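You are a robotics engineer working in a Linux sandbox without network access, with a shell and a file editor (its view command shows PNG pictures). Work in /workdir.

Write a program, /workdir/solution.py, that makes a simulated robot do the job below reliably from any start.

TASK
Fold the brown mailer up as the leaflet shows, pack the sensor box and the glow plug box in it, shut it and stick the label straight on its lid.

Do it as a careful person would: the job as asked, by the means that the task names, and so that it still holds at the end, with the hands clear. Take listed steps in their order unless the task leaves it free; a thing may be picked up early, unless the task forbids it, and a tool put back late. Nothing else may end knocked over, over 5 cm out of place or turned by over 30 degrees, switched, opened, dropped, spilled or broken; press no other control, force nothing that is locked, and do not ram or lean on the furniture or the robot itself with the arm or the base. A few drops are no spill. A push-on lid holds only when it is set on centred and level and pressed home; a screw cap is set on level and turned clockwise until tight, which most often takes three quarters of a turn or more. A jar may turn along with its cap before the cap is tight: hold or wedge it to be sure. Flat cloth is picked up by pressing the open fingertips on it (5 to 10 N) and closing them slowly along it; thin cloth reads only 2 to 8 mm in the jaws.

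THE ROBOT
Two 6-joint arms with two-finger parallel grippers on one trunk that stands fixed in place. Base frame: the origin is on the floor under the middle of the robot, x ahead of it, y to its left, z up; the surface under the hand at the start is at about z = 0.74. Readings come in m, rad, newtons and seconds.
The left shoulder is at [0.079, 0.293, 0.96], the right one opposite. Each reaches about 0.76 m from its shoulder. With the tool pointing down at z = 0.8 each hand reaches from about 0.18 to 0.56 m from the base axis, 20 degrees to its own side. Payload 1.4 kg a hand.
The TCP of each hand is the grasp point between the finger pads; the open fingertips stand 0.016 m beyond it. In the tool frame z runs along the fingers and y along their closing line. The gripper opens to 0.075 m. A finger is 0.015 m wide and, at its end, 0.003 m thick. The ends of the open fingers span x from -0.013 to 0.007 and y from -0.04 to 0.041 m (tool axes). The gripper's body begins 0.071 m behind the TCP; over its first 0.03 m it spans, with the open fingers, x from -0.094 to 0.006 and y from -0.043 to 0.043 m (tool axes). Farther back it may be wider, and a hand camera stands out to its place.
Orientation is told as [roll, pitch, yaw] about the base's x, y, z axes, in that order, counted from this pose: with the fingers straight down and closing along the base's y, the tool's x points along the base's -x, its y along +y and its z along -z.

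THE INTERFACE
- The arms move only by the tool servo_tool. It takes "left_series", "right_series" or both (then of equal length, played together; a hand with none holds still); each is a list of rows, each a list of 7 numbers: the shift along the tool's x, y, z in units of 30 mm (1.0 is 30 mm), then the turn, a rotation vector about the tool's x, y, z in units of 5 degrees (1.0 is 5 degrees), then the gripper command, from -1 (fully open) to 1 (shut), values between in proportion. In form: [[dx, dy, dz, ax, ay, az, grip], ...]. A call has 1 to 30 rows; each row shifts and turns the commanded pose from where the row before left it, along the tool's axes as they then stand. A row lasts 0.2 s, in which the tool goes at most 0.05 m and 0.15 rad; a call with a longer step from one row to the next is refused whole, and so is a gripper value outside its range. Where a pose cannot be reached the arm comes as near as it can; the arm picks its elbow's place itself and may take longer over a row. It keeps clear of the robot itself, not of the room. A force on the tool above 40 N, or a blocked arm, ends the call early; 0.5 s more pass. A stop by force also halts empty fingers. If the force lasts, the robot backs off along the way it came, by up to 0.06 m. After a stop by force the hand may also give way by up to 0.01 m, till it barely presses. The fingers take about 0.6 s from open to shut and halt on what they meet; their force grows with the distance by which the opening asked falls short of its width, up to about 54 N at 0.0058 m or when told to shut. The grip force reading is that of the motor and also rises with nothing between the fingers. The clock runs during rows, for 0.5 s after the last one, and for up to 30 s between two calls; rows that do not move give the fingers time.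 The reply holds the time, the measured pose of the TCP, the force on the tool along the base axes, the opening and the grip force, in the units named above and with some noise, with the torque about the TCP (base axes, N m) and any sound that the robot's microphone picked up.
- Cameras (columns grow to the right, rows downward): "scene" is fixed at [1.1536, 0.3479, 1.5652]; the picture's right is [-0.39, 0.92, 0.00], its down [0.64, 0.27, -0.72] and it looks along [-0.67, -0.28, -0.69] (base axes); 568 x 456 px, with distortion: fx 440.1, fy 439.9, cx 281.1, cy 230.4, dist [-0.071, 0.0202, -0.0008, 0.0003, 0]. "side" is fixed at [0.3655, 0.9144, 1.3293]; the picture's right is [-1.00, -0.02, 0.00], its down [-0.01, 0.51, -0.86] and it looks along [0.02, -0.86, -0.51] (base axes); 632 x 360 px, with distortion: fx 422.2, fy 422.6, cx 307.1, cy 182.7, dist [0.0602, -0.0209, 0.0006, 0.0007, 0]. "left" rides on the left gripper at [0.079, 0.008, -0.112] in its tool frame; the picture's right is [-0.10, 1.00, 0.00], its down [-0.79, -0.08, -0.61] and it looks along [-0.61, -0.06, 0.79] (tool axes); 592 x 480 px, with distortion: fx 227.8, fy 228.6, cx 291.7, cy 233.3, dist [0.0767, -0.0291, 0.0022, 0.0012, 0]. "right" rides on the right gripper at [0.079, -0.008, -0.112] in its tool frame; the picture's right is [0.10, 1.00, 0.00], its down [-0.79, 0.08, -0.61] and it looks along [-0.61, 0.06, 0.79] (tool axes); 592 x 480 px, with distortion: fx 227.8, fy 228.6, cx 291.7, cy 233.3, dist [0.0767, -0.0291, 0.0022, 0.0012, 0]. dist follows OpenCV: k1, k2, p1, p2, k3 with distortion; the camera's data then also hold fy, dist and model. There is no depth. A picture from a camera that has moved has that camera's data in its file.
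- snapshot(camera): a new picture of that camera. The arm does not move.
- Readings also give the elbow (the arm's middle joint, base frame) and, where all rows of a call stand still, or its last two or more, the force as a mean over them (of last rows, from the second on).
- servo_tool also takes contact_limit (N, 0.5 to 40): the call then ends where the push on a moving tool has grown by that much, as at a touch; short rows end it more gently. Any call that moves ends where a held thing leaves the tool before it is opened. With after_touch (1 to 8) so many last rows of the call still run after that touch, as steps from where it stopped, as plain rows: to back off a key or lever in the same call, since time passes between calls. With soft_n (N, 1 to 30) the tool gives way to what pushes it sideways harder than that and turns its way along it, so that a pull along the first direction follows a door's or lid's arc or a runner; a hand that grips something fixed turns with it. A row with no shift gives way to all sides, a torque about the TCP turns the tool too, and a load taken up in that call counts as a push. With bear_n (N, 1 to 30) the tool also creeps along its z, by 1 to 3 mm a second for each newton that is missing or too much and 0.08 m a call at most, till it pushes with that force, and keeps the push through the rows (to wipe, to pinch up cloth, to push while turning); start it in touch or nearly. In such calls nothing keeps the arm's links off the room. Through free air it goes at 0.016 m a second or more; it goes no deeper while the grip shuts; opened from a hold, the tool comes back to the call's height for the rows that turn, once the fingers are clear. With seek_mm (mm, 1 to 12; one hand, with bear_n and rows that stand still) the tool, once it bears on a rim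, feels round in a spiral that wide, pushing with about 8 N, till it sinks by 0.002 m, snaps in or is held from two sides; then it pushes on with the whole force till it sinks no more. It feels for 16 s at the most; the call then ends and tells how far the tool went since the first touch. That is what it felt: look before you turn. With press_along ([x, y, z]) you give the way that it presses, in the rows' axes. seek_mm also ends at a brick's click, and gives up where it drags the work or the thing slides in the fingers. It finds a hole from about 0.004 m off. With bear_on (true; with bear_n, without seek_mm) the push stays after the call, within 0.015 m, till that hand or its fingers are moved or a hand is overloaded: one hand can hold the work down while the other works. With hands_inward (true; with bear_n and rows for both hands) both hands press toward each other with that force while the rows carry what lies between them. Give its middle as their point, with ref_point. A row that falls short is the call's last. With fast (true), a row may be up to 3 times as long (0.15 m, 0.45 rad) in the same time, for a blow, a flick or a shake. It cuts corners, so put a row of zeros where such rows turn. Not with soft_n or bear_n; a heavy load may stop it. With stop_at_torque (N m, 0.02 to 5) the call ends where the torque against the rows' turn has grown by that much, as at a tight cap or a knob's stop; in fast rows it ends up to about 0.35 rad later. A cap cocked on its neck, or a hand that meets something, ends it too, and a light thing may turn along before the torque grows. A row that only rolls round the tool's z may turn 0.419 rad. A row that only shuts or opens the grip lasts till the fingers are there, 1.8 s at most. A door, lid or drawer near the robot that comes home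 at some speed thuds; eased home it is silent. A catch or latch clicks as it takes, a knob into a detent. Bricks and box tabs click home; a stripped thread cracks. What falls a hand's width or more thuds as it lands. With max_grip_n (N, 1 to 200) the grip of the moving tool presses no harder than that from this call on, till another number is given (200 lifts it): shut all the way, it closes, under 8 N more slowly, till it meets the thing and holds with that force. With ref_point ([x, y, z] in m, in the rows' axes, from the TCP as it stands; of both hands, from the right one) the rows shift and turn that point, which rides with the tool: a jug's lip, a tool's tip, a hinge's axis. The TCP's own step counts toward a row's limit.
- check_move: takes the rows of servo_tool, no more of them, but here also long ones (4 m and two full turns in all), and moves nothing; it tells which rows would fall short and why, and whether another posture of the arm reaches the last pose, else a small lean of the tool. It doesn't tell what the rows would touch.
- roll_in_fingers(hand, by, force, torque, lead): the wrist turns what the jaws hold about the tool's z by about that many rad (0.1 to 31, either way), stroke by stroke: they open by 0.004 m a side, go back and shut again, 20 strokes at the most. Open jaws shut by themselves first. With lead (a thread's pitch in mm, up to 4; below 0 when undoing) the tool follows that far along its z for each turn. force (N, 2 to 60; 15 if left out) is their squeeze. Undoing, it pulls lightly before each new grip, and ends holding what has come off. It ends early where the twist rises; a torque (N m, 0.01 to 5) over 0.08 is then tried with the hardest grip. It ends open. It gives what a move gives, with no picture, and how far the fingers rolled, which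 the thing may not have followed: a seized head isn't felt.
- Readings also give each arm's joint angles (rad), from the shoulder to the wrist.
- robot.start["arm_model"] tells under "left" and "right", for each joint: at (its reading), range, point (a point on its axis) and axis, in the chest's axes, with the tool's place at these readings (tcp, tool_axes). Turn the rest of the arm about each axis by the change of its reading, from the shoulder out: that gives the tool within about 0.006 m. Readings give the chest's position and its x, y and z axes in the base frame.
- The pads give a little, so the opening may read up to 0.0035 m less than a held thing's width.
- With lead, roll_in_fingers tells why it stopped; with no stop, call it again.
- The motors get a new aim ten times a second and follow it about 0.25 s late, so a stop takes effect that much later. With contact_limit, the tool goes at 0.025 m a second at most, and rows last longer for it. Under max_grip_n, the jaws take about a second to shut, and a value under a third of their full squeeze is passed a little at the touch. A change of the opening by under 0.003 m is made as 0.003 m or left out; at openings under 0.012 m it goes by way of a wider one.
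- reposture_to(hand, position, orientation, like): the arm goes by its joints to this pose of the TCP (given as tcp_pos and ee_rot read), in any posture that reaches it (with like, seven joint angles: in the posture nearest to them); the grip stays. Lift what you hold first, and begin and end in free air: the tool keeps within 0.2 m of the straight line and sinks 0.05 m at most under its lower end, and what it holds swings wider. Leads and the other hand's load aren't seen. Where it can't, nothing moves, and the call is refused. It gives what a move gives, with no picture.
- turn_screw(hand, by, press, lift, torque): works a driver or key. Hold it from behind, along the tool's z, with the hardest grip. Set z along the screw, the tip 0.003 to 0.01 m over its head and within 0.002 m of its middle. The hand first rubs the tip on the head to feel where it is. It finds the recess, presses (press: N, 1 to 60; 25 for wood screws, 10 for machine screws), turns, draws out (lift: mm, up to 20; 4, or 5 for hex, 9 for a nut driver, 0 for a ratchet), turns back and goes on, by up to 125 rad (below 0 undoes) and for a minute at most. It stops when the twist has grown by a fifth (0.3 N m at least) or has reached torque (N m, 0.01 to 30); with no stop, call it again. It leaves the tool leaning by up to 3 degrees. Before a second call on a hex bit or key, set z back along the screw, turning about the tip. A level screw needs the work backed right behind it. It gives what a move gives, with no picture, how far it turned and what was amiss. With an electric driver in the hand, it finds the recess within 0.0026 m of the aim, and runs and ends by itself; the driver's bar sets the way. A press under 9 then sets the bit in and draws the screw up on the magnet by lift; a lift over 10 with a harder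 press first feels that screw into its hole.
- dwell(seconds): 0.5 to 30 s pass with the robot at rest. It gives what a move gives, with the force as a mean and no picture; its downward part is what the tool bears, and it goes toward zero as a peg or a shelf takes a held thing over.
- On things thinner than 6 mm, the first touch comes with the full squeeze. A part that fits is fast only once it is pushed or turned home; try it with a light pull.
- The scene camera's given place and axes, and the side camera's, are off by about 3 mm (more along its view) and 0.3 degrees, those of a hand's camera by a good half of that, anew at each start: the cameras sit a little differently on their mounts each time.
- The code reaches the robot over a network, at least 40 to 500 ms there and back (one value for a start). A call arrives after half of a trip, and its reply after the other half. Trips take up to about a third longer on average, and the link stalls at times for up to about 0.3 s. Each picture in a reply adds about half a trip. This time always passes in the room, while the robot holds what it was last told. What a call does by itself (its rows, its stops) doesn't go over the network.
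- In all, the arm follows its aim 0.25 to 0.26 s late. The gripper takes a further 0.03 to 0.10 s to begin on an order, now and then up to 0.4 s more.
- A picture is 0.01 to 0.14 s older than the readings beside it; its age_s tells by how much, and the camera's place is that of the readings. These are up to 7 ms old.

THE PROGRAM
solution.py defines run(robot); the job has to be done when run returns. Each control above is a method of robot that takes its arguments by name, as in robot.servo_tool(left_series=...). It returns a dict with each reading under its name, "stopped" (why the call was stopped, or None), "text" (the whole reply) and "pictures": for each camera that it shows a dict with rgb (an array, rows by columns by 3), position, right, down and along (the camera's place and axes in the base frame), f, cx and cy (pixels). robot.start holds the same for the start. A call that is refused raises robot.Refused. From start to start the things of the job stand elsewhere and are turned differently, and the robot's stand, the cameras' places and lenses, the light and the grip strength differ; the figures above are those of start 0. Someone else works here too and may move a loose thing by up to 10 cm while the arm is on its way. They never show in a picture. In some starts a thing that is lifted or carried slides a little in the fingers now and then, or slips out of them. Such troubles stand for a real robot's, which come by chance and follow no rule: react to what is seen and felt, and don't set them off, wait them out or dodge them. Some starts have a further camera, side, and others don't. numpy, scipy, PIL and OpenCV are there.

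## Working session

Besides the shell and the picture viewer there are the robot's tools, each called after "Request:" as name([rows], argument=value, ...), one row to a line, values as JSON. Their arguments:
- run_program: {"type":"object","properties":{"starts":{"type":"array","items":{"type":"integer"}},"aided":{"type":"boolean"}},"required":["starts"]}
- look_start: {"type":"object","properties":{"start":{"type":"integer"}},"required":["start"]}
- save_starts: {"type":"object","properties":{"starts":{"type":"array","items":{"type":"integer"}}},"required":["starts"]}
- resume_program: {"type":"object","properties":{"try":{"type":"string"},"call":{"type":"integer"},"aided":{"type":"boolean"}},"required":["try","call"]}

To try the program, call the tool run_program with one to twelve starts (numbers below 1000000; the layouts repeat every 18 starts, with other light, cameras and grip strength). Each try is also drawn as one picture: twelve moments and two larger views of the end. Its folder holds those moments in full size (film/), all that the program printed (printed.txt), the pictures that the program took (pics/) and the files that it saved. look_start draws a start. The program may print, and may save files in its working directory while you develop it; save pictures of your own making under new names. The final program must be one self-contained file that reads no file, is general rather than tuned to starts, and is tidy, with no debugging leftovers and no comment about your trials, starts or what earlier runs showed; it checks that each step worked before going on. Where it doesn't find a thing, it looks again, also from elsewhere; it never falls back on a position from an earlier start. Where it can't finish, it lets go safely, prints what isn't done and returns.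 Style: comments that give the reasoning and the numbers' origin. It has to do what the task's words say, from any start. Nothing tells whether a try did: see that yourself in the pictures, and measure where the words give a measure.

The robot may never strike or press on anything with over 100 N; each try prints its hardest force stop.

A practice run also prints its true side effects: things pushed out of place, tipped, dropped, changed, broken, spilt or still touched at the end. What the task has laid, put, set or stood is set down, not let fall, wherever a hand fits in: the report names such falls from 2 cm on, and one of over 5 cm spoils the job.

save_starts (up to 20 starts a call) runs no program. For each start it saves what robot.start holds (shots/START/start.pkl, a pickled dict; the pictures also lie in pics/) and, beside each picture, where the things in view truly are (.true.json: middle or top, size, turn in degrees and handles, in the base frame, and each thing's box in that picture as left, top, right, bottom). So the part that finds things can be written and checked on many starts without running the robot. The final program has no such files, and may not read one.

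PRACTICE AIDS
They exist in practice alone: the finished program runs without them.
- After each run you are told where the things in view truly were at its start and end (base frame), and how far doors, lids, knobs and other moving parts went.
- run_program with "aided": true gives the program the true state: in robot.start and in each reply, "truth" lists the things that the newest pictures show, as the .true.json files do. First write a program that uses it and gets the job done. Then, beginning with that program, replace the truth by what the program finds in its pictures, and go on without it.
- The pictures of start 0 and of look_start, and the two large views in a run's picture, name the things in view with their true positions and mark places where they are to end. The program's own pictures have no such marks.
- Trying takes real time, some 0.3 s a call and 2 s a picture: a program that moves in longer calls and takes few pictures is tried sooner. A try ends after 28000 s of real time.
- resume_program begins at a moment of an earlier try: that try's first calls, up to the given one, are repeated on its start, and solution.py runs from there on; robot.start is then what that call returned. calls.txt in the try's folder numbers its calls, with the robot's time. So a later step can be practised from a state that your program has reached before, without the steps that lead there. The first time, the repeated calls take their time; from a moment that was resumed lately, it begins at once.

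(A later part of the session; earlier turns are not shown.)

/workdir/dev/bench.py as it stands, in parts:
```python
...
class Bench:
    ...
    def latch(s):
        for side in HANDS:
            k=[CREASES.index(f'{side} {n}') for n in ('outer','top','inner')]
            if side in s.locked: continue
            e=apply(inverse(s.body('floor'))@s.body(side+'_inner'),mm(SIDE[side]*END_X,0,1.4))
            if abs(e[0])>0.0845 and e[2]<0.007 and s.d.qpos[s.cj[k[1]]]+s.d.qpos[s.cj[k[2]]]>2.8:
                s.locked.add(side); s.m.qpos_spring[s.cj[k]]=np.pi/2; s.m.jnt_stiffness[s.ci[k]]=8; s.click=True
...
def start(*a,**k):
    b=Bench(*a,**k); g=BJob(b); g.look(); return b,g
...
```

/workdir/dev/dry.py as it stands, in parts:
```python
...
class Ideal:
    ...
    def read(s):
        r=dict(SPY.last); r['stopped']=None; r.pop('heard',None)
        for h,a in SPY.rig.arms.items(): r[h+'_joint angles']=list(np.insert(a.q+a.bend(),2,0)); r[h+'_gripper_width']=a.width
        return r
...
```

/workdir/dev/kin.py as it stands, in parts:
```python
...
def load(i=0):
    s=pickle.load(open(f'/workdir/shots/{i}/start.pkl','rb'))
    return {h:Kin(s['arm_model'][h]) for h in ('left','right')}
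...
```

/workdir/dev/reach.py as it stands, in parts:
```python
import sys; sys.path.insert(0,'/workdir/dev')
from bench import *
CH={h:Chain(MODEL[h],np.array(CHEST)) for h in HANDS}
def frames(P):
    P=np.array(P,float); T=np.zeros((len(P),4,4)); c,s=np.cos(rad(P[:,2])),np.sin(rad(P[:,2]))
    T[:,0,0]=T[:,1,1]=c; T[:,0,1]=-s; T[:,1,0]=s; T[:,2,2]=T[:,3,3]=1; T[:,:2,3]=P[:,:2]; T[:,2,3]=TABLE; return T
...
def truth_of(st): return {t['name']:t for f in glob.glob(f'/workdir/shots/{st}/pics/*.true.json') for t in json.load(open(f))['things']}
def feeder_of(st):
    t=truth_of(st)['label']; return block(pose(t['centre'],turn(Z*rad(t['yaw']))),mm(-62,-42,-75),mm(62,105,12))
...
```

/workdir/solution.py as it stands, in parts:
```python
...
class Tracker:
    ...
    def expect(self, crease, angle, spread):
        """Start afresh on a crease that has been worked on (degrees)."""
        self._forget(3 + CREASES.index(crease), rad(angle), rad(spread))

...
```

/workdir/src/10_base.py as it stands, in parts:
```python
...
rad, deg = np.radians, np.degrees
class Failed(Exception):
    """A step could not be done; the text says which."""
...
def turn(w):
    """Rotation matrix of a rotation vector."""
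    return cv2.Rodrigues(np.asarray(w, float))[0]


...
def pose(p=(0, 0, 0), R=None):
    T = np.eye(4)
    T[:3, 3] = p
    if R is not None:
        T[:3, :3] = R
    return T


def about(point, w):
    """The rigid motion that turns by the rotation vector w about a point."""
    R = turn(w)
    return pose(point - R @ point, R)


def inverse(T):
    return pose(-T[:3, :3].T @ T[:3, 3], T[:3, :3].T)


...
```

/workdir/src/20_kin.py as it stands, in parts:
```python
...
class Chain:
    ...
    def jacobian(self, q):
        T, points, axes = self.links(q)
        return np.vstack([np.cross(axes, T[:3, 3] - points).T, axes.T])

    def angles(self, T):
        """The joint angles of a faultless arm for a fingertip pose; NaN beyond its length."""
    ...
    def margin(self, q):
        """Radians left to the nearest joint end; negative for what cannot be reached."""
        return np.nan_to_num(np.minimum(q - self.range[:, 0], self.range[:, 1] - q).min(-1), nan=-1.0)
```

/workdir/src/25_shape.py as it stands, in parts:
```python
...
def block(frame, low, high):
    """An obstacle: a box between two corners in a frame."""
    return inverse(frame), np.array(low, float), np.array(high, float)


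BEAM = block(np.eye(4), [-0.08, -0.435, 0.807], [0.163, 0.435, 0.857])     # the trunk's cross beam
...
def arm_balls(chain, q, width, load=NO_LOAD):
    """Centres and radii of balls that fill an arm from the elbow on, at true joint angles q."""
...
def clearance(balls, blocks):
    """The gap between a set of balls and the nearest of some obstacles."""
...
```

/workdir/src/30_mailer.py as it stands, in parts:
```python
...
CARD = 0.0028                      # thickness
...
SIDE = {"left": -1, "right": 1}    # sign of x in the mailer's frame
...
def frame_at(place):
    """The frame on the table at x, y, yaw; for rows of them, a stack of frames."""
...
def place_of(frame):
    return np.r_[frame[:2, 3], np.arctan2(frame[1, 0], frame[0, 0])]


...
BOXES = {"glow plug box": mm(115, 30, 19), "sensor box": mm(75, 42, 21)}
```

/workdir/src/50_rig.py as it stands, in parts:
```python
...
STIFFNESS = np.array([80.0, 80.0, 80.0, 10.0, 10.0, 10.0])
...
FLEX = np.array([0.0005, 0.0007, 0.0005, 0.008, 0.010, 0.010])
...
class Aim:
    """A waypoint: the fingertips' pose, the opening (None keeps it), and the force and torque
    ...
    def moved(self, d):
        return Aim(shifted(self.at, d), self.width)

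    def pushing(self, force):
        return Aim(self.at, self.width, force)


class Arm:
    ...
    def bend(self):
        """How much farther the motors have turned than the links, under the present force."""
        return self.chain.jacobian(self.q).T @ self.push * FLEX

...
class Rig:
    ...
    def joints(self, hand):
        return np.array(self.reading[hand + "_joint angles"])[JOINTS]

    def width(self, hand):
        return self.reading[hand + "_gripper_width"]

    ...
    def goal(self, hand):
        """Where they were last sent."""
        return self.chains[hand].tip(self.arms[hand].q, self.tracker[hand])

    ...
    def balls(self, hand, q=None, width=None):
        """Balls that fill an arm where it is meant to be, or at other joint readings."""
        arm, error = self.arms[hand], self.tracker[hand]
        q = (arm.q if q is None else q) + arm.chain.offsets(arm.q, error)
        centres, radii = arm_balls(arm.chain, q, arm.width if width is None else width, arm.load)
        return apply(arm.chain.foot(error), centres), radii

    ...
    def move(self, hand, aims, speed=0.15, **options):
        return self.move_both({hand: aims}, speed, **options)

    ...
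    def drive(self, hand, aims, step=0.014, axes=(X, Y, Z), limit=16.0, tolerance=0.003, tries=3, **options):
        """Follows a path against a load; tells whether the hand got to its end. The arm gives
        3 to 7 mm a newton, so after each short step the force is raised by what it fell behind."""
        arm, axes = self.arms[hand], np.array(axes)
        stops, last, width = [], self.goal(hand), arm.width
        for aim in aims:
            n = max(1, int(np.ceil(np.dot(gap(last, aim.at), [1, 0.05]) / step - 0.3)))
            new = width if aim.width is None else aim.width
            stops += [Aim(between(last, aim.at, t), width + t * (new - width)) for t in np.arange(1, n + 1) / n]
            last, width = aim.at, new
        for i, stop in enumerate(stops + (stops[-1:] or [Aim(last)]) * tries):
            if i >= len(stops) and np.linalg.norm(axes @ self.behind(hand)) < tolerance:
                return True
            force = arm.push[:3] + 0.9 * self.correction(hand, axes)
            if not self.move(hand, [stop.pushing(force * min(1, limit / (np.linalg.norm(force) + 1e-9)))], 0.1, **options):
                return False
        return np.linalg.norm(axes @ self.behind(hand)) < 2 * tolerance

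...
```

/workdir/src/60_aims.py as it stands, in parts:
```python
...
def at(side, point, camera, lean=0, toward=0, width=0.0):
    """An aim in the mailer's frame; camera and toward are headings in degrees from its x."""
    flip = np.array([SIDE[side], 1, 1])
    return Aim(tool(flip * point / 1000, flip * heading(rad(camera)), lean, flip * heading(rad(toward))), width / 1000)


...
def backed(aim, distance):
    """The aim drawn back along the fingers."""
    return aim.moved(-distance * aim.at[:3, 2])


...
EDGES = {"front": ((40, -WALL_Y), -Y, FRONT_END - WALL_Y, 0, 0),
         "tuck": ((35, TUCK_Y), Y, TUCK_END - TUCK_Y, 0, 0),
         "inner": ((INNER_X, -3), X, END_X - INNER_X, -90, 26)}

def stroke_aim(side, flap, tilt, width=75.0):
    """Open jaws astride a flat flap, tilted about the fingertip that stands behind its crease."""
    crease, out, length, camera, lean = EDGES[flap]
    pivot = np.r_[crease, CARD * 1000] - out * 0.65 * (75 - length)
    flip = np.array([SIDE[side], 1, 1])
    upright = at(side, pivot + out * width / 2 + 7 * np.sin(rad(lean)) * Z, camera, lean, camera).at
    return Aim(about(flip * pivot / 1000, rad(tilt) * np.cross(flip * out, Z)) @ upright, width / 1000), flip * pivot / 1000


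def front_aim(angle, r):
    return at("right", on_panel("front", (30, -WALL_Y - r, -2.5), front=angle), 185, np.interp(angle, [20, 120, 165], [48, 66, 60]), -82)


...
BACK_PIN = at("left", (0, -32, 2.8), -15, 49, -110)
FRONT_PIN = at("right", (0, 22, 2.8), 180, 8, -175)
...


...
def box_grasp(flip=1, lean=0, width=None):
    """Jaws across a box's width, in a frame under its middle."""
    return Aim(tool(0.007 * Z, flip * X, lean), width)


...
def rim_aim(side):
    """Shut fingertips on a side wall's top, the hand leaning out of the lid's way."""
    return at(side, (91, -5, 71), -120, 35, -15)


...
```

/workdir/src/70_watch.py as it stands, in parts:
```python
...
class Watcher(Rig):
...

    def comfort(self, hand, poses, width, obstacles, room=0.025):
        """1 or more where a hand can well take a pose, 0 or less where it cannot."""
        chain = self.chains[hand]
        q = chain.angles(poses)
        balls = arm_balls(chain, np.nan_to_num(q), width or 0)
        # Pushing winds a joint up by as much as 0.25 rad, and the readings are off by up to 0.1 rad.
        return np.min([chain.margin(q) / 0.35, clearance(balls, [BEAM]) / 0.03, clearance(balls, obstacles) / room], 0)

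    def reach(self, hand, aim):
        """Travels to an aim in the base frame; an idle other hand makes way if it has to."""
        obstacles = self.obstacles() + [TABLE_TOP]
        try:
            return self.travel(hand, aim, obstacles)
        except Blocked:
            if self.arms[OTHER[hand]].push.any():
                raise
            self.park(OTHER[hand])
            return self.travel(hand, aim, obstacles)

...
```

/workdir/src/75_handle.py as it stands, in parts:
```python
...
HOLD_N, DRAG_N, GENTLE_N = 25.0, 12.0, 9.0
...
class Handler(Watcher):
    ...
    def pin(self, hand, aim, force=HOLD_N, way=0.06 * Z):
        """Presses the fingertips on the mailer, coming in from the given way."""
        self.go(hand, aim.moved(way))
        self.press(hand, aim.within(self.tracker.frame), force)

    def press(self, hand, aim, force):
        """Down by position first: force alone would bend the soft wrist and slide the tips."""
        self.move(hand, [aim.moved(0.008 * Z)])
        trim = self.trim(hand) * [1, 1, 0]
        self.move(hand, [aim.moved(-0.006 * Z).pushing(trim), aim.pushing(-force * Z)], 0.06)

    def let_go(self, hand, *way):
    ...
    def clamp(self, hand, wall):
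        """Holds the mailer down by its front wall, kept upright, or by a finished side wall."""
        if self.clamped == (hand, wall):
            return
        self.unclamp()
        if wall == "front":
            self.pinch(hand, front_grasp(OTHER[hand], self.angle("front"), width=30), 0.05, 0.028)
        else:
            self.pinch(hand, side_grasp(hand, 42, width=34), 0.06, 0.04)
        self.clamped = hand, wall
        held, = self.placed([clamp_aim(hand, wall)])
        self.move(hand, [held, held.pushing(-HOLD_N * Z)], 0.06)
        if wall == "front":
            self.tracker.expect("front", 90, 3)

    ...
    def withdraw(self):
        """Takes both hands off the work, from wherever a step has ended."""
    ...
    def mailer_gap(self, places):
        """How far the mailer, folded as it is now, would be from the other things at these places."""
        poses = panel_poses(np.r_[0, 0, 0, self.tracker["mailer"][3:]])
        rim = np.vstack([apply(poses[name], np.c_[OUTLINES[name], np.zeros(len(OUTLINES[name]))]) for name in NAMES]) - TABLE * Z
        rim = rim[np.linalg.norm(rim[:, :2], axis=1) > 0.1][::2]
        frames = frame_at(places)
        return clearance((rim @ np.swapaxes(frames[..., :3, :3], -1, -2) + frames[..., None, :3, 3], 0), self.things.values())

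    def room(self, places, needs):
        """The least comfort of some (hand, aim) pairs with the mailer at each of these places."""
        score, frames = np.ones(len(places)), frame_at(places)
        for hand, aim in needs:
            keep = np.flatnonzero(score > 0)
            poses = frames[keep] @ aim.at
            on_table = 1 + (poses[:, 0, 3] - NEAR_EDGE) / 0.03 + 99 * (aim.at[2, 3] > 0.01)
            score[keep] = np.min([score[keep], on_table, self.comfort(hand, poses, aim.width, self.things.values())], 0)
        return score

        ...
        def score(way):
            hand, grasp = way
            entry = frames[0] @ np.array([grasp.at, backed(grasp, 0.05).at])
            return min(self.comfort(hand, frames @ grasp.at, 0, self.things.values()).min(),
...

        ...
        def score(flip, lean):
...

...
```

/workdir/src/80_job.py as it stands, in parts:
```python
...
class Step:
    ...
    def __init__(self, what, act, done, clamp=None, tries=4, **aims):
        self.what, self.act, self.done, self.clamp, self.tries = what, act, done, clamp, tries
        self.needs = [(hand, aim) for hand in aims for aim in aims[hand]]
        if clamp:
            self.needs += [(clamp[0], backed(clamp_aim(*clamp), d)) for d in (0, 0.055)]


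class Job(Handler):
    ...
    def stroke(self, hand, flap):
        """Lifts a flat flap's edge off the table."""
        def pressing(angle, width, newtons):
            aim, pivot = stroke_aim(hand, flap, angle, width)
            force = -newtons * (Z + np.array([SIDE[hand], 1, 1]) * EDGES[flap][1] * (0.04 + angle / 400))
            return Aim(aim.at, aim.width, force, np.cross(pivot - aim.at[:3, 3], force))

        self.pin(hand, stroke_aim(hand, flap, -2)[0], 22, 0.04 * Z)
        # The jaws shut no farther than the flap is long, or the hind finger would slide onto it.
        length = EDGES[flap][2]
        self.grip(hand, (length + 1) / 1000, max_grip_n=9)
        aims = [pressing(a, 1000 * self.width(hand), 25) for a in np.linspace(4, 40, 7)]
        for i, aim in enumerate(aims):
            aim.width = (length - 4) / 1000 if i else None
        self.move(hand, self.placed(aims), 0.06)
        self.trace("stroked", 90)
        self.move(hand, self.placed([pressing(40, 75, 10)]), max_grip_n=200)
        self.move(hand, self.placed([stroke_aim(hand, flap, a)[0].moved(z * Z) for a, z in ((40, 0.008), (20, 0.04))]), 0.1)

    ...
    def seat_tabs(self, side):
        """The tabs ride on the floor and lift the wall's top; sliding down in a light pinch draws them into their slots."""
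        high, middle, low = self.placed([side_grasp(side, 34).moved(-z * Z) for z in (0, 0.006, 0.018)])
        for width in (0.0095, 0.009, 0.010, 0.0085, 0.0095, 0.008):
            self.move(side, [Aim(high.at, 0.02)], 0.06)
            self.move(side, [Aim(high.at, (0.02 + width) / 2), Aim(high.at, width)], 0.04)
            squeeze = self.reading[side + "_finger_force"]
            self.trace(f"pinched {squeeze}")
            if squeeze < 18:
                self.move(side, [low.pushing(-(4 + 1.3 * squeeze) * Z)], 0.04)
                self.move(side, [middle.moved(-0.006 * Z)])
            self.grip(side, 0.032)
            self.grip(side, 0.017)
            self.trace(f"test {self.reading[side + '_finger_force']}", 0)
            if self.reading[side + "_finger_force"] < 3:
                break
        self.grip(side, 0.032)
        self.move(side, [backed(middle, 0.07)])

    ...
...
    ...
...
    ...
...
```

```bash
        first = wing_aim(side, lid, WING_X + 46 * np.cos(now), 46 * np.sin(now) - 20, 56)
        self.go(side, backed(first, 0.035))
        self.arrive(side, first)
        self.drive(side, self.placed([wing_aim(side, lid, *p) for p in WING]), limit=8, tries=2)
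        self.move(side, self.placed([wing_aim(side, lid, 46, 20, 21.5)]), 0.05)
        self.trace("wing", 60)
        self.robot.dwell(seconds=8)
        self.move(side, self.placed([wing_aim(side, lid, *p) for p in ((52, 40, 50), (80, 42, 56), (115, 36, 56))]), 0.1)

    def shut(self):
        self.pin("left", rim_aim("left"), 20, mm(-25, 0, 35))
        lid, tuck = self.angle("lid"), self.angle("tuck")
        first = tuck_aim("right", lid, tuck, off=16)
        self.go("right", first.moved(0.02 * Z))
        self.arrive("right", first)
        way = [(lid, tuck), (lid + 15, tuck + 3), (25, 58), (36, 66), (40, 80), (40, 94), (38, 107), (39, 116)]
        self.drive("right", self.placed([tuck_aim("right", *p) for p in way]), limit=10, tries=2)
        self.trace("tuck", 90, 3)
        push = self.arms["right"].push[:3]
        for y, z, width in ((-36, 96, 60), (-40, 87, 40), (-42, 83, 26)):
            self.move("right", [aim.pushing(push) for aim in self.placed([jaw_aim("right", (15, y, z), 56, width)])], 0.05)
        self.trace("pinch", 90, 3)
        for y, z, lean, width, force in ((-27, 100, 20, 40, 2), (-32, 72, 12, 44, 8)):
            self.move("right", self.placed([jaw_aim("right", (15, y, z), lean, width, -1).pushing(-force * Z)]), 0.05)
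        self.trace("shut", 90, 3)
        self.robot.dwell(seconds=28)
        self.let_go("right", 0.05 * Z)
        self.let_go("left", mm(-25, 0, 35))

    # -------------------------------------------------------------- the label

    def label_way(self):
        """The swing and flip with which the right hand can best both take the label and lay it."""
        feeder = inverse(self.things["feeder"][0])

        def score(way):
            taking = feeder @ np.array([backed(label_aim(-28, 4, 35, *way), 0.035).at, label_aim(-16, 80, 35, *way).at])
            laying = [("right", label_aim(y, z, 45, *way).within(LABEL_SEAT)) for y, z in LAY + [(-58, 36)]]
            here = self.room(self.tracker["mailer"][None, :3], laying)[0]
            return min(1, self.comfort("right", taking, 0.03, panel_blocks(self.tracker["mailer"])).min()) + 0.4 * max(here, 0) - abs(way[0]) / 300

        return max(((swing, flip) for swing in (0, 15, -15, 30, -30) for flip in (1, -1)), key=score)

    def stick_label(self):
        self.park("left")
        way = self.label_way()
        lay = [label_aim(y, z, 45, *way).within(LABEL_SEAT) for y, z in LAY]
        out = [label_aim(y, z, 45, *way, 14).within(LABEL_SEAT) for y, z in ((-19, 21), (-32, 26), (-58, 36))]
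        self.settle([("right", aim) for aim in lay + out] + [("left", LABEL_PIN)])
        grasp = label_aim(-28, 4, 35, *way, 30)
        feeder = inverse(self.things["feeder"][0])
        self.reach("right", backed(grasp, 0.035).within(feeder))
        self.find_label()
        if gap(feeder, inverse(self.things["feeder"][0]))[0] > 0.015:
            raise Moved("the label keeps moving")
        feeder = inverse(self.things["feeder"][0])
        for aim in (backed(grasp, 0.02), grasp):
            self.move("right", [aim.within(feeder)])
            self.trim("right")
        self.grip("right", 0)
        self.move("right", [label_aim(y, z, 35, *way).within(feeder) for y, z in ((-26, 14), (-20, 30), (-16, 50), (-16, 80))], 0.04)
        self.trace("label taken", 0)
        self.reach("right", self.placed(lay)[0])
        self.glance("right")
        self.arrive("right", lay[0])
        self.move("right", self.placed(lay[1:]), 0.04)
        self.pin("left", LABEL_PIN, 8, mm(-15, 0, 35))
        self.move("right", self.placed(out), 0.03)
        self.let_go("left", mm(-15, 0, 35))
        self.trace("label laid", 0)
        self.park("left")
        self.go("right", label_press("right", 27).moved(0.03 * Z))
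        for y in (27, 0, -27):
            self.press("right", self.placed([label_press("right", y)])[0], 10)
            self.let_go("right")
        self.let_go("right", 0.05 * Z)

    # -------------------------------------------------------------- the order of work

    def stages(self):
        """The leaflet's steps, in groups within which a step may be undone by a later one."""
        def over(crease, angle):
            return lambda: self.angle(crease) > angle

        def edge(hand, flap):
            crease = f"{hand} {flap}" if flap == "inner" else flap
            return Step(f"lifting the {crease} flap's edge", partial(self.stroke, hand, flap), over(crease, 9), tries=5,
                        **{hand: [stroke_aim(hand, flap, tilt)[0] for tilt in (0, 40)]})

        def side_wall(side, clamp):
            steps = []
            for wall in ("front", "back"):
                first = ear_aim(side, wall, -13, 85, 18, 26)
                aims = [backed(first, 0.04), first, ear_aim(side, wall, 146, 88), backed(ear_aim(side, wall, 68, 88), 0.04)]
                steps.append(Step(f"folding the {side} {wall} ear", partial(self.fold_ear, side, wall),
                                  over(f"{side} {wall} ear", 70), clamp, **{side: aims}))
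            aims = [roll_aim(side, *p) for p in [ROLL_START] + ROLL[::2]] + [backed(side_grasp(side, 18), 0.085)]
            return steps + [Step(f"rolling the {side} wall", partial(self.roll_wall, side), partial(self.stands, side), clamp, **{side: aims})]

        def box(name):
            return Step(f"packing the {name}", partial(self.pack, name), lambda: name in self.packed,
                        left=[berth_aim(name), berth_aim(name).moved(0.085 * Z), berth_aim(name).moved(mm(-170, 0, 16))])

        def wing(side):
            return Step(f"folding the {side} wing", partial(self.fold_wing, side), over(f"{side} wing", 86), (OTHER[side], "front"),
                        **{side: [backed(wing_aim(side, -12, 128, -20, 56), 0.035), wing_aim(side, -12, *WING[-1])]})

        return [
            [Step(f"moving the {name} out of the way", partial(self.set_aside, name), partial(self.aside, name)) for name in BOXES],
            [edge("left", "front"), edge("left", "tuck")],
            [Step("raising the back wall", self.raise_back, over("back", 70), right=[BACK_PIN],
                  left=[back_aim(*p) for p in [BACK_START] + BACK[1::2]])],
            [edge("left", "front"),
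             Step("raising the front wall", self.raise_front, over("front", 72), left=[FRONT_PIN],
                  right=[front_aim(*p) for p in ((0, 80), (45, 52), (90, 50), (120, 48), (156, 46))])],
            [edge("right", "inner"), edge("left", "inner")],
            side_wall("left", ("right", "front")),
            side_wall("right", ("left", "side")),
            [box("glow plug box"),
             Step("making room for the second box", self.push_forward, lambda: self.packed["glow plug box"][1] < -0.02,
                  left=[spread_aim(0), backed(spread_aim(1), 0.085)])],
            [box("sensor box")],
            [Step("bending the tuck", self.bend_tuck, over("tuck", 36), ("left", "front"),
                  right=[backed(tuck_grasp("right", -14, 20, 36), 0.075), tuck_grasp("right", -28, 108)]),
             wing("right"), wing("left"),
             Step("shutting the lid", self.shut, over("lid", 86), left=[rim_aim("left")],
                  right=[tuck_aim("right", -12, 48, 16).moved(0.02 * Z), *(tuck_aim("right", *p) for p in ((25, 58), (40, 80), (39, 116))),
                         jaw_aim("right", (15, -42, 83), 56, 26), jaw_aim("right", (15, -32, 72), 12, 44, -1)])],
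            [Step("sticking the label on", self.stick_label, lambda: self.labelled)],
        ]

    def attempt(self, step, later):
        self.trace("== " + step.what)
        self.settle(step.needs, *[other.needs for other in later[:4]])
        if step.clamp:
            self.clamp(*step.clamp)
        else:
            self.unclamp()
        step.act()

    def work(self, stages):
        """Does the first step that the pictures show undone until a stage is complete; takes finished stages off the list."""
        while stages:
            step = next((step for step in stages[0] if not step.done()), None)
            if step is None:
                del stages[0]
                continue
            if step.tries <= 0:
                raise Failed(f"{step.what} did not succeed")
            try:
                self.attempt(step, sum(stages, [])[stages[0].index(step) + 1:])
                step.tries -= 1
            except (Failed, self.robot.Refused) as trouble:
                print(f"{step.what}: {trouble}")
                step.tries -= 0.5 if isinstance(trouble, Moved) else 1
                self.withdraw()
            self.look()
E
python3 - <<'E'
p='/workdir/src/60_aims.py'; s=open(p).read()
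s=s.replace('''def ridge_aim(side):
    return at(side, (88, 0, 70), 0, 8, 0, 36)
''','''def clamp_aim(hand, wall):
    return front_grasp(OTHER[hand], 89) if wall == "front" else side_grasp(hand, 42)


def ridge_aim(side):
    return at(side, (88, 0, 70), 0, 8, 0, 36)
''').replace("def wing_aim(side, lid, x, ahead, width, swing=0):","def wing_aim(side, lid, x, ahead, width):").replace("(x, WALL_Y - ahead, 123), swing, 70, swing, width)","(x, WALL_Y - ahead, 123), -13, 70, -13, width)")
open(p,'w').write(s)
p='/workdir/src/10_base.py'; s=open(p).read()
s=s.replace("import cv2\n","from contextlib import suppress\nfrom functools import partial\n\nimport cv2\n",1)
open(p,'w').write(s)
E
grep -n "leaflet" -r runs/*/printed.txt | head -3; cat shots/0/pics/000_scene.true.json | python3 -c "import json,sys; d=json.load(sys.stdin); print([t['name'] for t in d['things']][-6:], [k for k in d])"
```

```text
['brown mailer left front ear', 'brown mailer left back ear', 'brown mailer right lid wing', 'brown mailer left lid wing', 'brown mailer back wall', 'brown mailer front wall'] ['time_s', 'things']
```

```bash
cd /workdir && python3 - <<'E'
p='src/50_rig.py'; s=open(p).read()
s=s.replace('''        for i, stop in enumerate(stops + (stops[-1:] or [Aim(last)]) * tries):
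''','''        halts = 0
        for i, stop in enumerate(stops + (stops[-1:] or [Aim(last)]) * tries):
''').replace('''            if not self.move(hand, [stop.pushing(force * min(1, limit / (np.linalg.norm(force) + 1e-9)))], 0.1, **options):
                return False
''','''            halts += not self.move(hand, [stop.pushing(force * min(1, limit / (np.linalg.norm(force) + 1e-9)))], 0.1, **options)
            if halts > 2:
                raise Failed(f"the {hand} arm is held up")
''')
open(p,'w').write(s)
p='src/75_handle.py'; s=open(p).read()
s=s.replace('''        self.move(hand, [aim.moved(-0.006 * Z).pushing(trim), aim.pushing(-force * Z)], 0.06)
''','''        self.lean_on(hand, aim.moved(-0.006 * Z).pushing(trim), aim, force)

    def lean_on(self, hand, first, aim, force):
        """The joints' friction adds to the force that is read, so the robot may stop; then less has to do."""
        for share in (1, 0.7, 0.5):
            if self.move(hand, [first, aim.pushing(-share * force * Z)], 0.06):
                return
''').replace("self.move(hand, [held, held.pushing(-HOLD_N * Z)], 0.06)","self.lean_on(hand, held, held, HOLD_N)")
open(p,'w').write(s)
E
cat > dev/flow.py <<'E'
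"""Whole flow with an ideal robot and ideal outcomes: tests reach, room and routes only."""
import sys; sys.path.insert(0,'/workdir/dev')
from reach import *
EASEL=pickle.load(open('/workdir/tmp/easel.pkl','rb')) if os.path.exists('/workdir/tmp/easel.pkl') else {}
class Ideal:
    Refused=RuntimeError
    def __init__(s,st): s.start=pickle.load(open(f'/workdir/shots/{st}/start.pkl','rb')); s.n=0; s.t=0; s.hit={}
    def servo_tool(s,**k):
        g=s.g; r={'stopped':None}; s.n+=1; s.t+=k.get('seconds',0)+0.75+0.2*max([len(v) for n,v in k.items() if 'series' in n]+[0])
        for h,a in g.arms.items():
            r[h+'_joint angles']=list(np.insert(a.q+a.bend(),2,0)); r[h+'_gripper_width']=max(a.width,g.boxw if h=='left' else 0); r[h+'_finger_force']=0
            for n in('feeder','easel'):
                c=clearance(g.balls(h),[g.things[n]])
                if c<0.008 and 'label' not in g.now: s.hit[n,h,g.now[:18]]=round(c*1000)
        return r
    dwell=servo_tool
class Dry(Job):
    boxw=0; now=''; verbose=False
    def look(s): pass
    def glance(s,h): pass
    def find_label(s): pass
    def find_box(s,n):
        if n not in s.things: T=s.goal('left'); s.box(n,[*T[:2,3],0]); s.boxw=0
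    def box(s,n,p): s.things[n]=block(frame_at(p),BOXES[n]*[-.5,-.5,0],BOXES[n]*[.5,.5,1])
    def take(s,n): s.boxw=BOXES[n][1]; return super().take(n)
    def draw_near(s,n): y=place_of(inverse(s.things[n][0]))[2]; super().draw_near(n); s.box(n,[*s.goal('left')[:2,3],y]); s.out+=' draw'
    def trace(s,l,*a):
        if l.startswith('=='): s.now=l[3:]
        if l.startswith('to '): s.out+=' |'+''.join(w[0] for w in s.now.split() if w!='the')+l[2:].replace('. ',' ').replace('.]','').replace('[','').replace('  ',' ').replace('room ','r').replace('r1.00','')
        if l.startswith('taken') and l[-2:]!=' 0': s.out+=' '+l
    def noisy(s,ok,k,c,a):
        if ok: g=s.mailer_gap(np.linspace(a,a+c,10)).min(); s.out+=' GAP%.0f'%(g*1000)*int(g<0.008); s.tracker.x[:3]+=s.rng.normal(size=3)*[k,k,k*8]
        else: s.out+=' no'
        return ok
    def drag(s,c): a=s.tracker.x[:3].copy(); return s.noisy(super().drag(c),0.005,c,a)
    def carry(s,c): a=s.tracker.x[:3].copy(); return s.noisy(super().carry(c),0.003,c,a)
    def attempt(s,step,later):
        super().attempt(step,later); w=step.what; E=lambda **k:[s.tracker.expect(n.replace('_',' '),a,1) for n,a in k.items()]; side=w.split()[2]
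        if 'lifting' in w: E(**{w[12:-12]:17})
        if 'the back wall' in w: E(back=82,lid=-14)
        if 'the front wall' in w: E(front=87)
        if 'folding' in w: E(**{w[12:]:90})
        if 'rolling' in w: E(back=88,**{f'{side} {n}':90 for n in('outer','top','inner')})
        if 'packing' in w: s.packed[w[12:]]=[0,0,0]; s.boxw=0
        if 'making' in w: s.packed['glow plug box'][1]=-0.03
        if 'bending' in w: E(tuck=50)
        if 'shutting' in w: E(lid=91,tuck=88)
        if 'sticking' in w: s.labelled=True; s.out+=' '+str(s.label_way())
for st in map(int,sys.argv[1:]):
    r=Ideal(st); g=r.g=Dry(r); T=truth_of(st); P=lambda t:[*t['centre'][:2],rad(t['yaw'])]; g.tracker.x[:3]=P(T['brown mailer']); g.out=''; g.rng=np.random.default_rng(st); t0=time.time()
    for n in BOXES: g.box(n,P(T[n]))
    g.things['feeder']=feeder_of(st); g.things['easel']=EASEL.get(st) or block(frame_at([{8:0.62,9:0.66,11:0.68}.get(st,max(0.7,g.tracker.x[0]+0.3)),0,0])@pose(R=turn(Y*rad(36))),[0,-.21,0],[.01,.21,.33])
    try: g.work(g.stages())
    except Exception: g.out+=' '+traceback.format_exc(limit=-2)
    print(st,'%d calls %.0fs cpu %.0f'%(r.n,r.t,time.time()-t0),r.hit or '',g.out.replace('.5',''))
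E
python3 dev/flow.py 1 2>&1 | cut -c1-900
```

```text
1 452 calls 775s cpu 16   taken -1 10 |lffe 437 40 ] -30  |lrife 487 20 ] -75  |frfe 462 140 ] -100  |flw 400 80 -90  (-15, 1)
```

```bash
cd /workdir && (python3 dev/flow.py 0 2 3 4 5 6 7 8 9 > tmp/o1.txt 2>&1 & python3 dev/flow.py 10 11 12 13 14 15 16 17 > tmp/o2.txt 2>&1; wait); cat tmp/o1.txt tmp/o2.txt | tr -d ']' | tr -s ' ' | cut -c1-700
```

```text
lifting the front flap's edge: the left hand cannot reach where it has to go
lifting the front flap's edge: the left hand cannot reach where it has to go
lifting the front flap's edge: the left hand cannot reach where it has to go
lifting the front flap's edge: the left hand cannot reach where it has to go
lifting the front flap's edge: the left hand cannot reach where it has to go
0 25 calls 43s cpu 5 taken -1 20 |lffe 425 20 0 Traceback (most recent call last):
 File "/workdir/dev/flow.py", line 53, in <module>
 try: g.work(g.stages())
 ~~~~~~^^^^^^^^^^^^
 File "/workdir/src/80_job.py", line 312, in work
 raise Failed(f"{step.what} did not succeed")
lib.Failed: lifting the front flap's edge did not succeed

moving the sensor box out of the way: the left hand cannot reach where it has to go
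2 21 calls 29s cpu 0 Traceback (most recent call last):
 File "/workdir/src/75_handle.py", line 309, in take
 score, flip, lean = self.box_way(name)
 ~~~~~~~~~~~~^^^^^^
 File "/workdir/src/75_handle.py", line 281, in box_way
 back, low, high = self.things[name
 ~~~~~~~~~~~^^^^^^
KeyError: 'sensor box'

lifting the right inner flap's edge: the arm would touch the robot
lifting the right inner flap's edge: the arm would touch the robot
lifting the right inner flap's edge: the arm would touch the robot
lifting the right inner flap's edge: the arm would touch the robot
lifting the right inner flap's edge: the arm would touch the robot
3 137 calls 271s cpu 9 |lffe 450 80 -25 |rfw 500 100 -65 Traceback (most recent call last):
 File "/workdir/dev/flow.py", line 53, in <module>
 try: g.work(g.stages())
 ~~~~~~^^^^^^^^^^^^
 File "/workdir/src/80_job.py", line 312, in work
 raise Failed(f"{step.what} did not succeed")
lib.Failed: lifting the right inner flap's edge did not succeed

lifting the right inner flap's edge: the arm would touch the robot
lifting the right inner flap's edge: the arm would touch the robot
lifting the right inner flap's edge: the arm would touch the robot
lifting the right inner flap's edge: the arm would touch the robot
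lifting the right inner flap's edge: the arm would touch the robot
4 141 calls 261s cpu 6 |lffe 387 40 -35 Traceback (most recent call last):
 File "/workdir/dev/flow.py", line 53, in <module>
 try: g.work(g.stages())
 ~~~~~~^^^^^^^^^^^^
 File "/workdir/src/80_job.py", line 312, in work
 raise Failed(f"{step.what} did not succeed")
lib.Failed: lifting the right inner flap's edge did not succeed

moving the glow plug box out of the way: the left hand cannot reach where it has to go
5 11 calls 13s cpu 0 Traceback (most recent call last):
 File "/workdir/src/75_handle.py", line 309, in take
 score, flip, lean = self.box_way(name)
 ~~~~~~~~~~~~^^^^^^
 File "/workdir/src/75_handle.py", line 281, in box_way
 back, low, high = self.things[name
 ~~~~~~~~~~~^^^^^^
KeyError: 'glow plug box'

moving the sensor box out of the way: the left hand cannot reach where it has to go
6 31 calls 45s cpu 0 draw draw Traceback (most recent call last):
 File "/workdir/src/75_handle.py", line 309, in take
 score, flip, lean = self.box_way(name)
 ~~~~~~~~~~~~^^^^^^
 File "/workdir/src/75_handle.py", line 281, in box_way
 back, low, high = self.things[name
 ~~~~~~~~~~~^^^^^^
KeyError: 'sensor box'

moving the sensor box out of the way: the left hand cannot reach where it has to go
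7 18 calls 28s cpu 0 Traceback (most recent call last):
 File "/workdir/src/75_handle.py", line 309, in take
 score, flip, lean = self.box_way(name)
 ~~~~~~~~~~~~^^^^^^
 File "/workdir/src/75_handle.py", line 281, in box_way
 back, low, high = self.things[name
 ~~~~~~~~~~~^^^^^^
KeyError: 'sensor box'

moving the sensor box out of the way: the left hand cannot reach where it has to go
8 21 calls 31s cpu 0 Traceback (most recent call last):
 File "/workdir/src/75_handle.py", line 309, in take
 score, flip, lean = self.box_way(name)
 ~~~~~~~~~~~~^^^^^^
 File "/workdir/src/75_handle.py", line 281, in box_way
 back, low, high = self.things[name
 ~~~~~~~~~~~^^^^^^
KeyError: 'sensor box'

lifting the front flap's edge: the arm would touch the robot
lifting the front flap's edge: the arm would touch the robot
lifting the front flap's edge: the arm would touch the robot
lifting the front flap's edge: the arm would touch the robot
lifting the front flap's edge: the arm would touch the robot
9 66 calls 109s cpu 7 |lffe 387 20 -20 |lffe 387 20 -20 Traceback (most recent call last):
 File "/workdir/dev/flow.py", line 53, in <module>
 try: g.work(g.stages())
 ~~~~~~^^^^^^^^^^^^
 File "/workdir/src/80_job.py", line 312, in work
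 raise Failed(f"{step.what} did not succeed")
lib.Failed: lifting the front flap's edge did not succeed

moving the sensor box out of the way: the left hand cannot reach where it has to go
10 21 calls 30s cpu 0 Traceback (most recent call last):
 File "/workdir/src/75_handle.py", line 309, in take
 score, flip, lean = self.box_way(name)
 ~~~~~~~~~~~~^^^^^^
 File "/workdir/src/75_handle.py", line 281, in box_way
 back, low, high = self.things[name
 ~~~~~~~~~~~^^^^^^
KeyError: 'sensor box'

lifting the front flap's edge: the left hand cannot reach where it has to go
lifting the front flap's edge: the left hand cannot reach where it has to go
lifting the front flap's edge: the left hand cannot reach where it has to go
lifting the front flap's edge: the left hand cannot reach where it has to go
lifting the front flap's edge: the left hand cannot reach where it has to go
11 25 calls 58s cpu 10 |lffe 425 20 0 GAP-1 |lffe 425 20 0 |lffe 425 20 0 Traceback (most recent call last):
 File "/workdir/dev/flow.py", line 53, in <module>
 try: g.work(g.stages())
 ~~~~~~^^^^^^^^^^^^
 File "/workdir/src/80_job.py", line 312, in work
 raise Failed(f"{step.what} did not succeed")
lib.Failed: lifting the front flap's edge did not succeed

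lifting the front flap's edge: the left hand cannot reach where it has to go
lifting the front flap's edge: the left hand cannot reach where it has to go
lifting the front flap's edge: the left hand cannot reach where it has to go
lifting the front flap's edge: the left hand cannot reach where it has to go
lifting the front flap's edge: the left hand cannot reach where it has to go
12 25 calls 39s cpu 13 taken -1 20 |lffe 387 20 -20 Traceback (most recent call last):
 File "/workdir/dev/flow.py", line 53, in <module>
 try: g.work(g.stages())
 ~~~~~~^^^^^^^^^^^^
 File "/workdir/src/80_job.py", line 312, in work
 raise Failed(f"{step.what} did not succeed")
lib.Failed: lifting the front flap's edge did not succeed

lifting the right inner flap's edge: the arm would touch the robot
lifting the right inner flap's edge: the arm would touch the robot
lifting the right inner flap's edge: the arm would touch the robot
lifting the right inner flap's edge: the arm would touch the robot
lifting the right inner flap's edge: the arm would touch the robot
13 146 calls 274s cpu 9 taken -1 20 |lffe 412 -20 -35 |lffe 400 -40 -35 Traceback (most recent call last):
 File "/workdir/dev/flow.py", line 53, in <module>
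 try: g.work(g.stages())
 ~~~~~~^^^^^^^^^^^^
 File "/workdir/src/80_job.py", line 312, in work
 raise Failed(f"{step.what} did not succeed")
lib.Failed: lifting the right inner flap's edge did not succeed

moving the sensor box out of the way: the left hand cannot reach where it has to go
14 21 calls 31s cpu 0 Traceback (most recent call last):
 File "/workdir/src/75_handle.py", line 309, in take
 score, flip, lean = self.box_way(name)
 ~~~~~~~~~~~~^^^^^^
 File "/workdir/src/75_handle.py", line 281, in box_way
 back, low, high = self.things[name
 ~~~~~~~~~~~^^^^^^
KeyError: 'sensor box'

lifting the right inner flap's edge: the arm would touch the robot
lifting the right inner flap's edge: the arm would touch the robot
lifting the right inner flap's edge: the arm would touch the robot
lifting the right inner flap's edge: the arm would touch the robot
lifting the right inner flap's edge: the arm would touch the robot
15 145 calls 274s cpu 8 taken 1 10 |lffe 387 40 -35 |lffe 387 40 -35 Traceback (most recent call last):
 File "/workdir/dev/flow.py", line 53, in <module>
 try: g.work(g.stages())
 ~~~~~~^^^^^^^^^^^^
 File "/workdir/src/80_job.py", line 312, in work
 raise Failed(f"{step.what} did not succeed")
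lib.Failed: lifting the right inner flap's edge did not succeed

lifting the right inner flap's edge: the arm would touch the robot
lifting the right inner flap's edge: the arm would touch the robot
lifting the right inner flap's edge: the arm would touch the robot
lifting the right inner flap's edge: the arm would touch the robot
lifting the right inner flap's edge: the arm would touch the robot
16 141 calls 263s cpu 4 taken -1 10 |ltfe 387 0 -35 Traceback (most recent call last):
 File "/workdir/dev/flow.py", line 53, in <module>
 try: g.work(g.stages())
 ~~~~~~^^^^^^^^^^^^
 File "/workdir/src/80_job.py", line 312, in work
 raise Failed(f"{step.what} did not succeed")
lib.Failed: lifting the right inner flap's edge did not succeed

moving the sensor box out of the way: the left hand cannot reach where it has to go
17 21 calls 29s cpu 0 Traceback (most recent call last):
 File "/workdir/src/75_handle.py", line 309, in take
 score, flip, lean = self.box_way(name)
 ~~~~~~~~~~~~^^^^^^
 File "/workdir/src/75_handle.py", line 281, in box_way
 back, low, high = self.things[name
 ~~~~~~~~~~~^^^^^^
KeyError: 'sensor box'
```

```bash
cd /workdir && python3 - <<'E'
p='src/20_kin.py'; s=open(p).read()
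s=s.replace('''        return np.vstack([np.cross(axes, T[:3, 3] - points).T, axes.T])
''','''        return np.swapaxes(np.concatenate([np.cross(axes, T[..., None, :3, 3] - points), axes], -1), -1, -2)
''')
open(p,'w').write(s)
p='src/70_watch.py'; s=open(p).read()
a=s.index("    def comfort"); b=s.index("    def reach")
s=s[:a]+'''    def comfort(self, hand, poses, width, obstacles, room=0.025, push=None):
        """1 or more where a hand can well take a pose, and push there; 0 or less where it cannot."""
        chain = self.chains[hand]
        q = chain.angles(poses)
        balls = arm_balls(chain, np.nan_to_num(q), width or 0)
        q = q - self.tracker[hand][:6]
        scores = [chain.margin(q) / 0.35, clearance(balls, [BEAM]) / 0.03, clearance(balls, obstacles) / room]
        if push is not None:
            q = q + (push[:, None] @ chain.jacobian(q))[:, 0] * (1 / STIFFNESS + FLEX)
            scores.append(clearance(arm_balls(chain, np.nan_to_num(q), width or 0), [BEAM]) / 0.025)
        return np.min(scores, 0)

'''+s[b:]
open(p,'w').write(s)
p='src/75_handle.py'; s=open(p).read()
s=s.replace('''            score[keep] = np.min([score[keep], on_table, self.comfort(hand, poses, aim.width, self.things.values())], 0)
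''','''            push = np.hstack([frames[keep, :3, :3] @ part for part in aim.push.reshape(2, 3)]) if aim.push.any() else None
            score[keep] = np.min([score[keep], on_table, self.comfort(hand, poses, aim.width, self.things.values(), push=push)], 0)
''')
open(p,'w').write(s)
p='src/60_aims.py'; s=open(p).read()
a=s.index("def stroke_aim"); b=s.index("def front_aim")
s=s[:a]+'''def stroke_aim(side, flap, tilt, width=75.0, newtons=0.0):
    """Open jaws astride a flat flap, tilted about the fingertip that presses behind its crease."""
    crease, out, length, camera, lean = EDGES[flap]
    pivot = np.r_[crease, CARD * 1000] - out * 0.65 * (75 - length)
    flip = np.array([SIDE[side], 1, 1])
    upright = at(side, pivot + out * width / 2 + 7 * np.sin(rad(lean)) * Z, camera, lean, camera).at
    tilted = about(flip * pivot / 1000, rad(tilt) * np.cross(flip * out, Z)) @ upright
    force = -newtons * (Z + flip * out * (0.04 + tilt / 400))
    return Aim(tilted, width / 1000, force, np.cross(flip * pivot / 1000 - tilted[:3, 3], force))


'''+s[b:]
open(p,'w').write(s)
p='src/80_job.py'; s=open(p).read()
a=s.index("        def pressing("); b=s.index("        self.pin(hand, stroke_aim")
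s=s[:a]+s[b:]
s=s.replace("stroke_aim(hand, flap, -2)[0]","stroke_aim(hand, flap, -2)").replace("[pressing(a, 1000","[stroke_aim(hand, flap, a, 1000").replace("[pressing(40, 75, 10)]","[stroke_aim(hand, flap, 40, 75, 10)]").replace("stroke_aim(hand, flap, a)[0]","stroke_aim(hand, flap, a)").replace("stroke_aim(hand, flap, tilt)[0] for tilt in (0, 40)","stroke_aim(hand, flap, tilt, 75, 25) for tilt in (0, 20, 40)")
s=s.replace("self.needs += [(clamp[0], backed(clamp_aim(*clamp), d)) for d in (0, 0.055)]","self.needs += [(clamp[0], backed(clamp_aim(*clamp), 0.055)), (clamp[0], clamp_aim(*clamp).pushing(-HOLD_N * Z))]")
s=s.replace("right=[BACK_PIN]","right=[BACK_PIN.pushing(-HOLD_N * Z)]").replace("left=[FRONT_PIN]","left=[FRONT_PIN.pushing(-HOLD_N * Z)]").replace('left=[rim_aim("left")]','left=[rim_aim("left").pushing(-20 * Z)]')
open(p,'w').write(s)
p='dev/flow.py'; s=open(p).read()
s=s.replace("    def look(s): pass\n","    def look(s): pass\n    def withdraw(s): raise KeyError()\n").replace("except Exception: g.out+=' '+traceback.format_exc(limit=-2)","except Exception as e: e=e.__context__ or e; g.out+=' FAIL '+g.now+': '+repr(e)+' '+' '.join(f'{f.name}:{f.lineno}' for f in traceback.extract_tb(e.__traceback__)[2:])").replace("g.out.replace('.5','')","' '.join(g.out.replace('.5 ',' ').replace(']','').split())")
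open(p,'w').write(s)
E
cat > tmp/all.sh <<'E'
cd /workdir; (python3 dev/flow.py 0 1 2 3 4 5 6 7 8 > tmp/o1.txt 2>&1 & python3 dev/flow.py 9 10 11 12 13 14 15 16 17 > tmp/o2.txt 2>&1; wait); cat tmp/o1.txt tmp/o2.txt | cut -c1-500
E
python3 dev/flow.py 0 2 5 11
```

```text
lifting the front flap's edge: the left hand cannot reach where it has to go
0 25 calls 43s cpu 7  taken -1 20 |lffe 425 20 0 FAIL lifting the front flap's edge: Failed('the left hand cannot reach where it has to go') attempt:297 stroke:25 pin:54 go:37 reach:42 travel:232
moving the sensor box out of the way: the left hand cannot reach where it has to go
2 19 calls 26s cpu 0  FAIL moving the sensor box out of the way: Failed('the left hand cannot reach where it has to go') attempt:297 set_aside:369 put_down:352 move:191 move_both:194 plan:140
moving the glow plug box out of the way: the left hand cannot reach where it has to go
5 9 calls 11s cpu 0  FAIL moving the glow plug box out of the way: Failed('the left hand cannot reach where it has to go') attempt:297 set_aside:369 put_down:352 move:191 move_both:194 plan:140
lifting the front flap's edge: the left hand cannot reach where it has to go
11 25 calls 58s cpu 13  |lffe 425 20 0 GAP-1 |lffe 425 20 0 |lffe 425 20 0 FAIL lifting the front flap's edge: Failed('the left hand cannot reach where it has to go') attempt:297 stroke:25 pin:54 go:37 reach:42 travel:232
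```

```bash
cd /workdir && python3 - <<'E'
import sys; sys.path.insert(0,'dev')
from reach import *
a=stroke_aim('left','front',-2)
for p in((0.425,0.02,0),(0.425,0.02,3),(0.41,0.06,-25)):
  for x in (a,a.moved(0.04*Z),stroke_aim('left','front',40)): print(p,deg(CH['left'].angles(frames([p])@x.at)))
print(deg(CH['left'].range).T)
for x in (0.36,0.42,0.5,0.56):
  for z in (0,0.06): print(x,z,deg(CH['left'].angles(frames([(x,0.5,0)])@box_grasp(-1,0).moved(z*Z).at)))
E
```

```text
(0.425, 0.02, 0) [[45.25 75.19 35.31 70.92 91.41 45.27]]
(0.425, 0.02, 0) [[45.25 73.8  28.99 78.62 91.41 45.27]]
(0.425, 0.02, 0) [[33.03 48.01 95.86 11.55 57.39 40.32]]
(0.425, 0.02, 3) [[44.86 77.3  31.04 73.14 91.34 47.87]]
(0.425, 0.02, 3) [[44.86   nan   nan   nan 91.34 47.87]]
(0.425, 0.02, 3) [[33.16 47.5  97.18  8.97 58.74 43.66]]
(0.41, 0.06, -25) [[45.95 53.23 78.98 48.51 91.87 20.97]]
(0.41, 0.06, -25) [[45.95 49.11 76.77 54.84 91.87 20.97]]
(0.41, 0.06, -25) [[28.99 48.82 92.32 35.51 50.12  5.2 ]]
[[-148.  -88.    2.  -88.    2. -118.]
 [ 173.  118.  175.   88.  178.  118.]]
0.36 0 [[-30.19  42.06  98.9   39.04  90.   -30.19]]
0.36 0.06 [[-30.19  35.14  95.08  49.78  90.   -30.19]]
0.42 0 [[-26.35  52.04  79.83  48.12  90.   -26.35]]
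0.42 0.06 [[-26.35  46.34  75.61  58.05  90.   -26.35]]
0.5 0 [[-22.46  73.56  37.31  69.13  90.   -22.46]]
0.5 0.06 [[-22.46    nan    nan    nan  90.   -22.46]]
0.56 0 [[-20.19    nan    nan    nan  90.   -20.19]]
0.56 0.06 [[-20.19    nan    nan    nan  90.   -20.19]]
```

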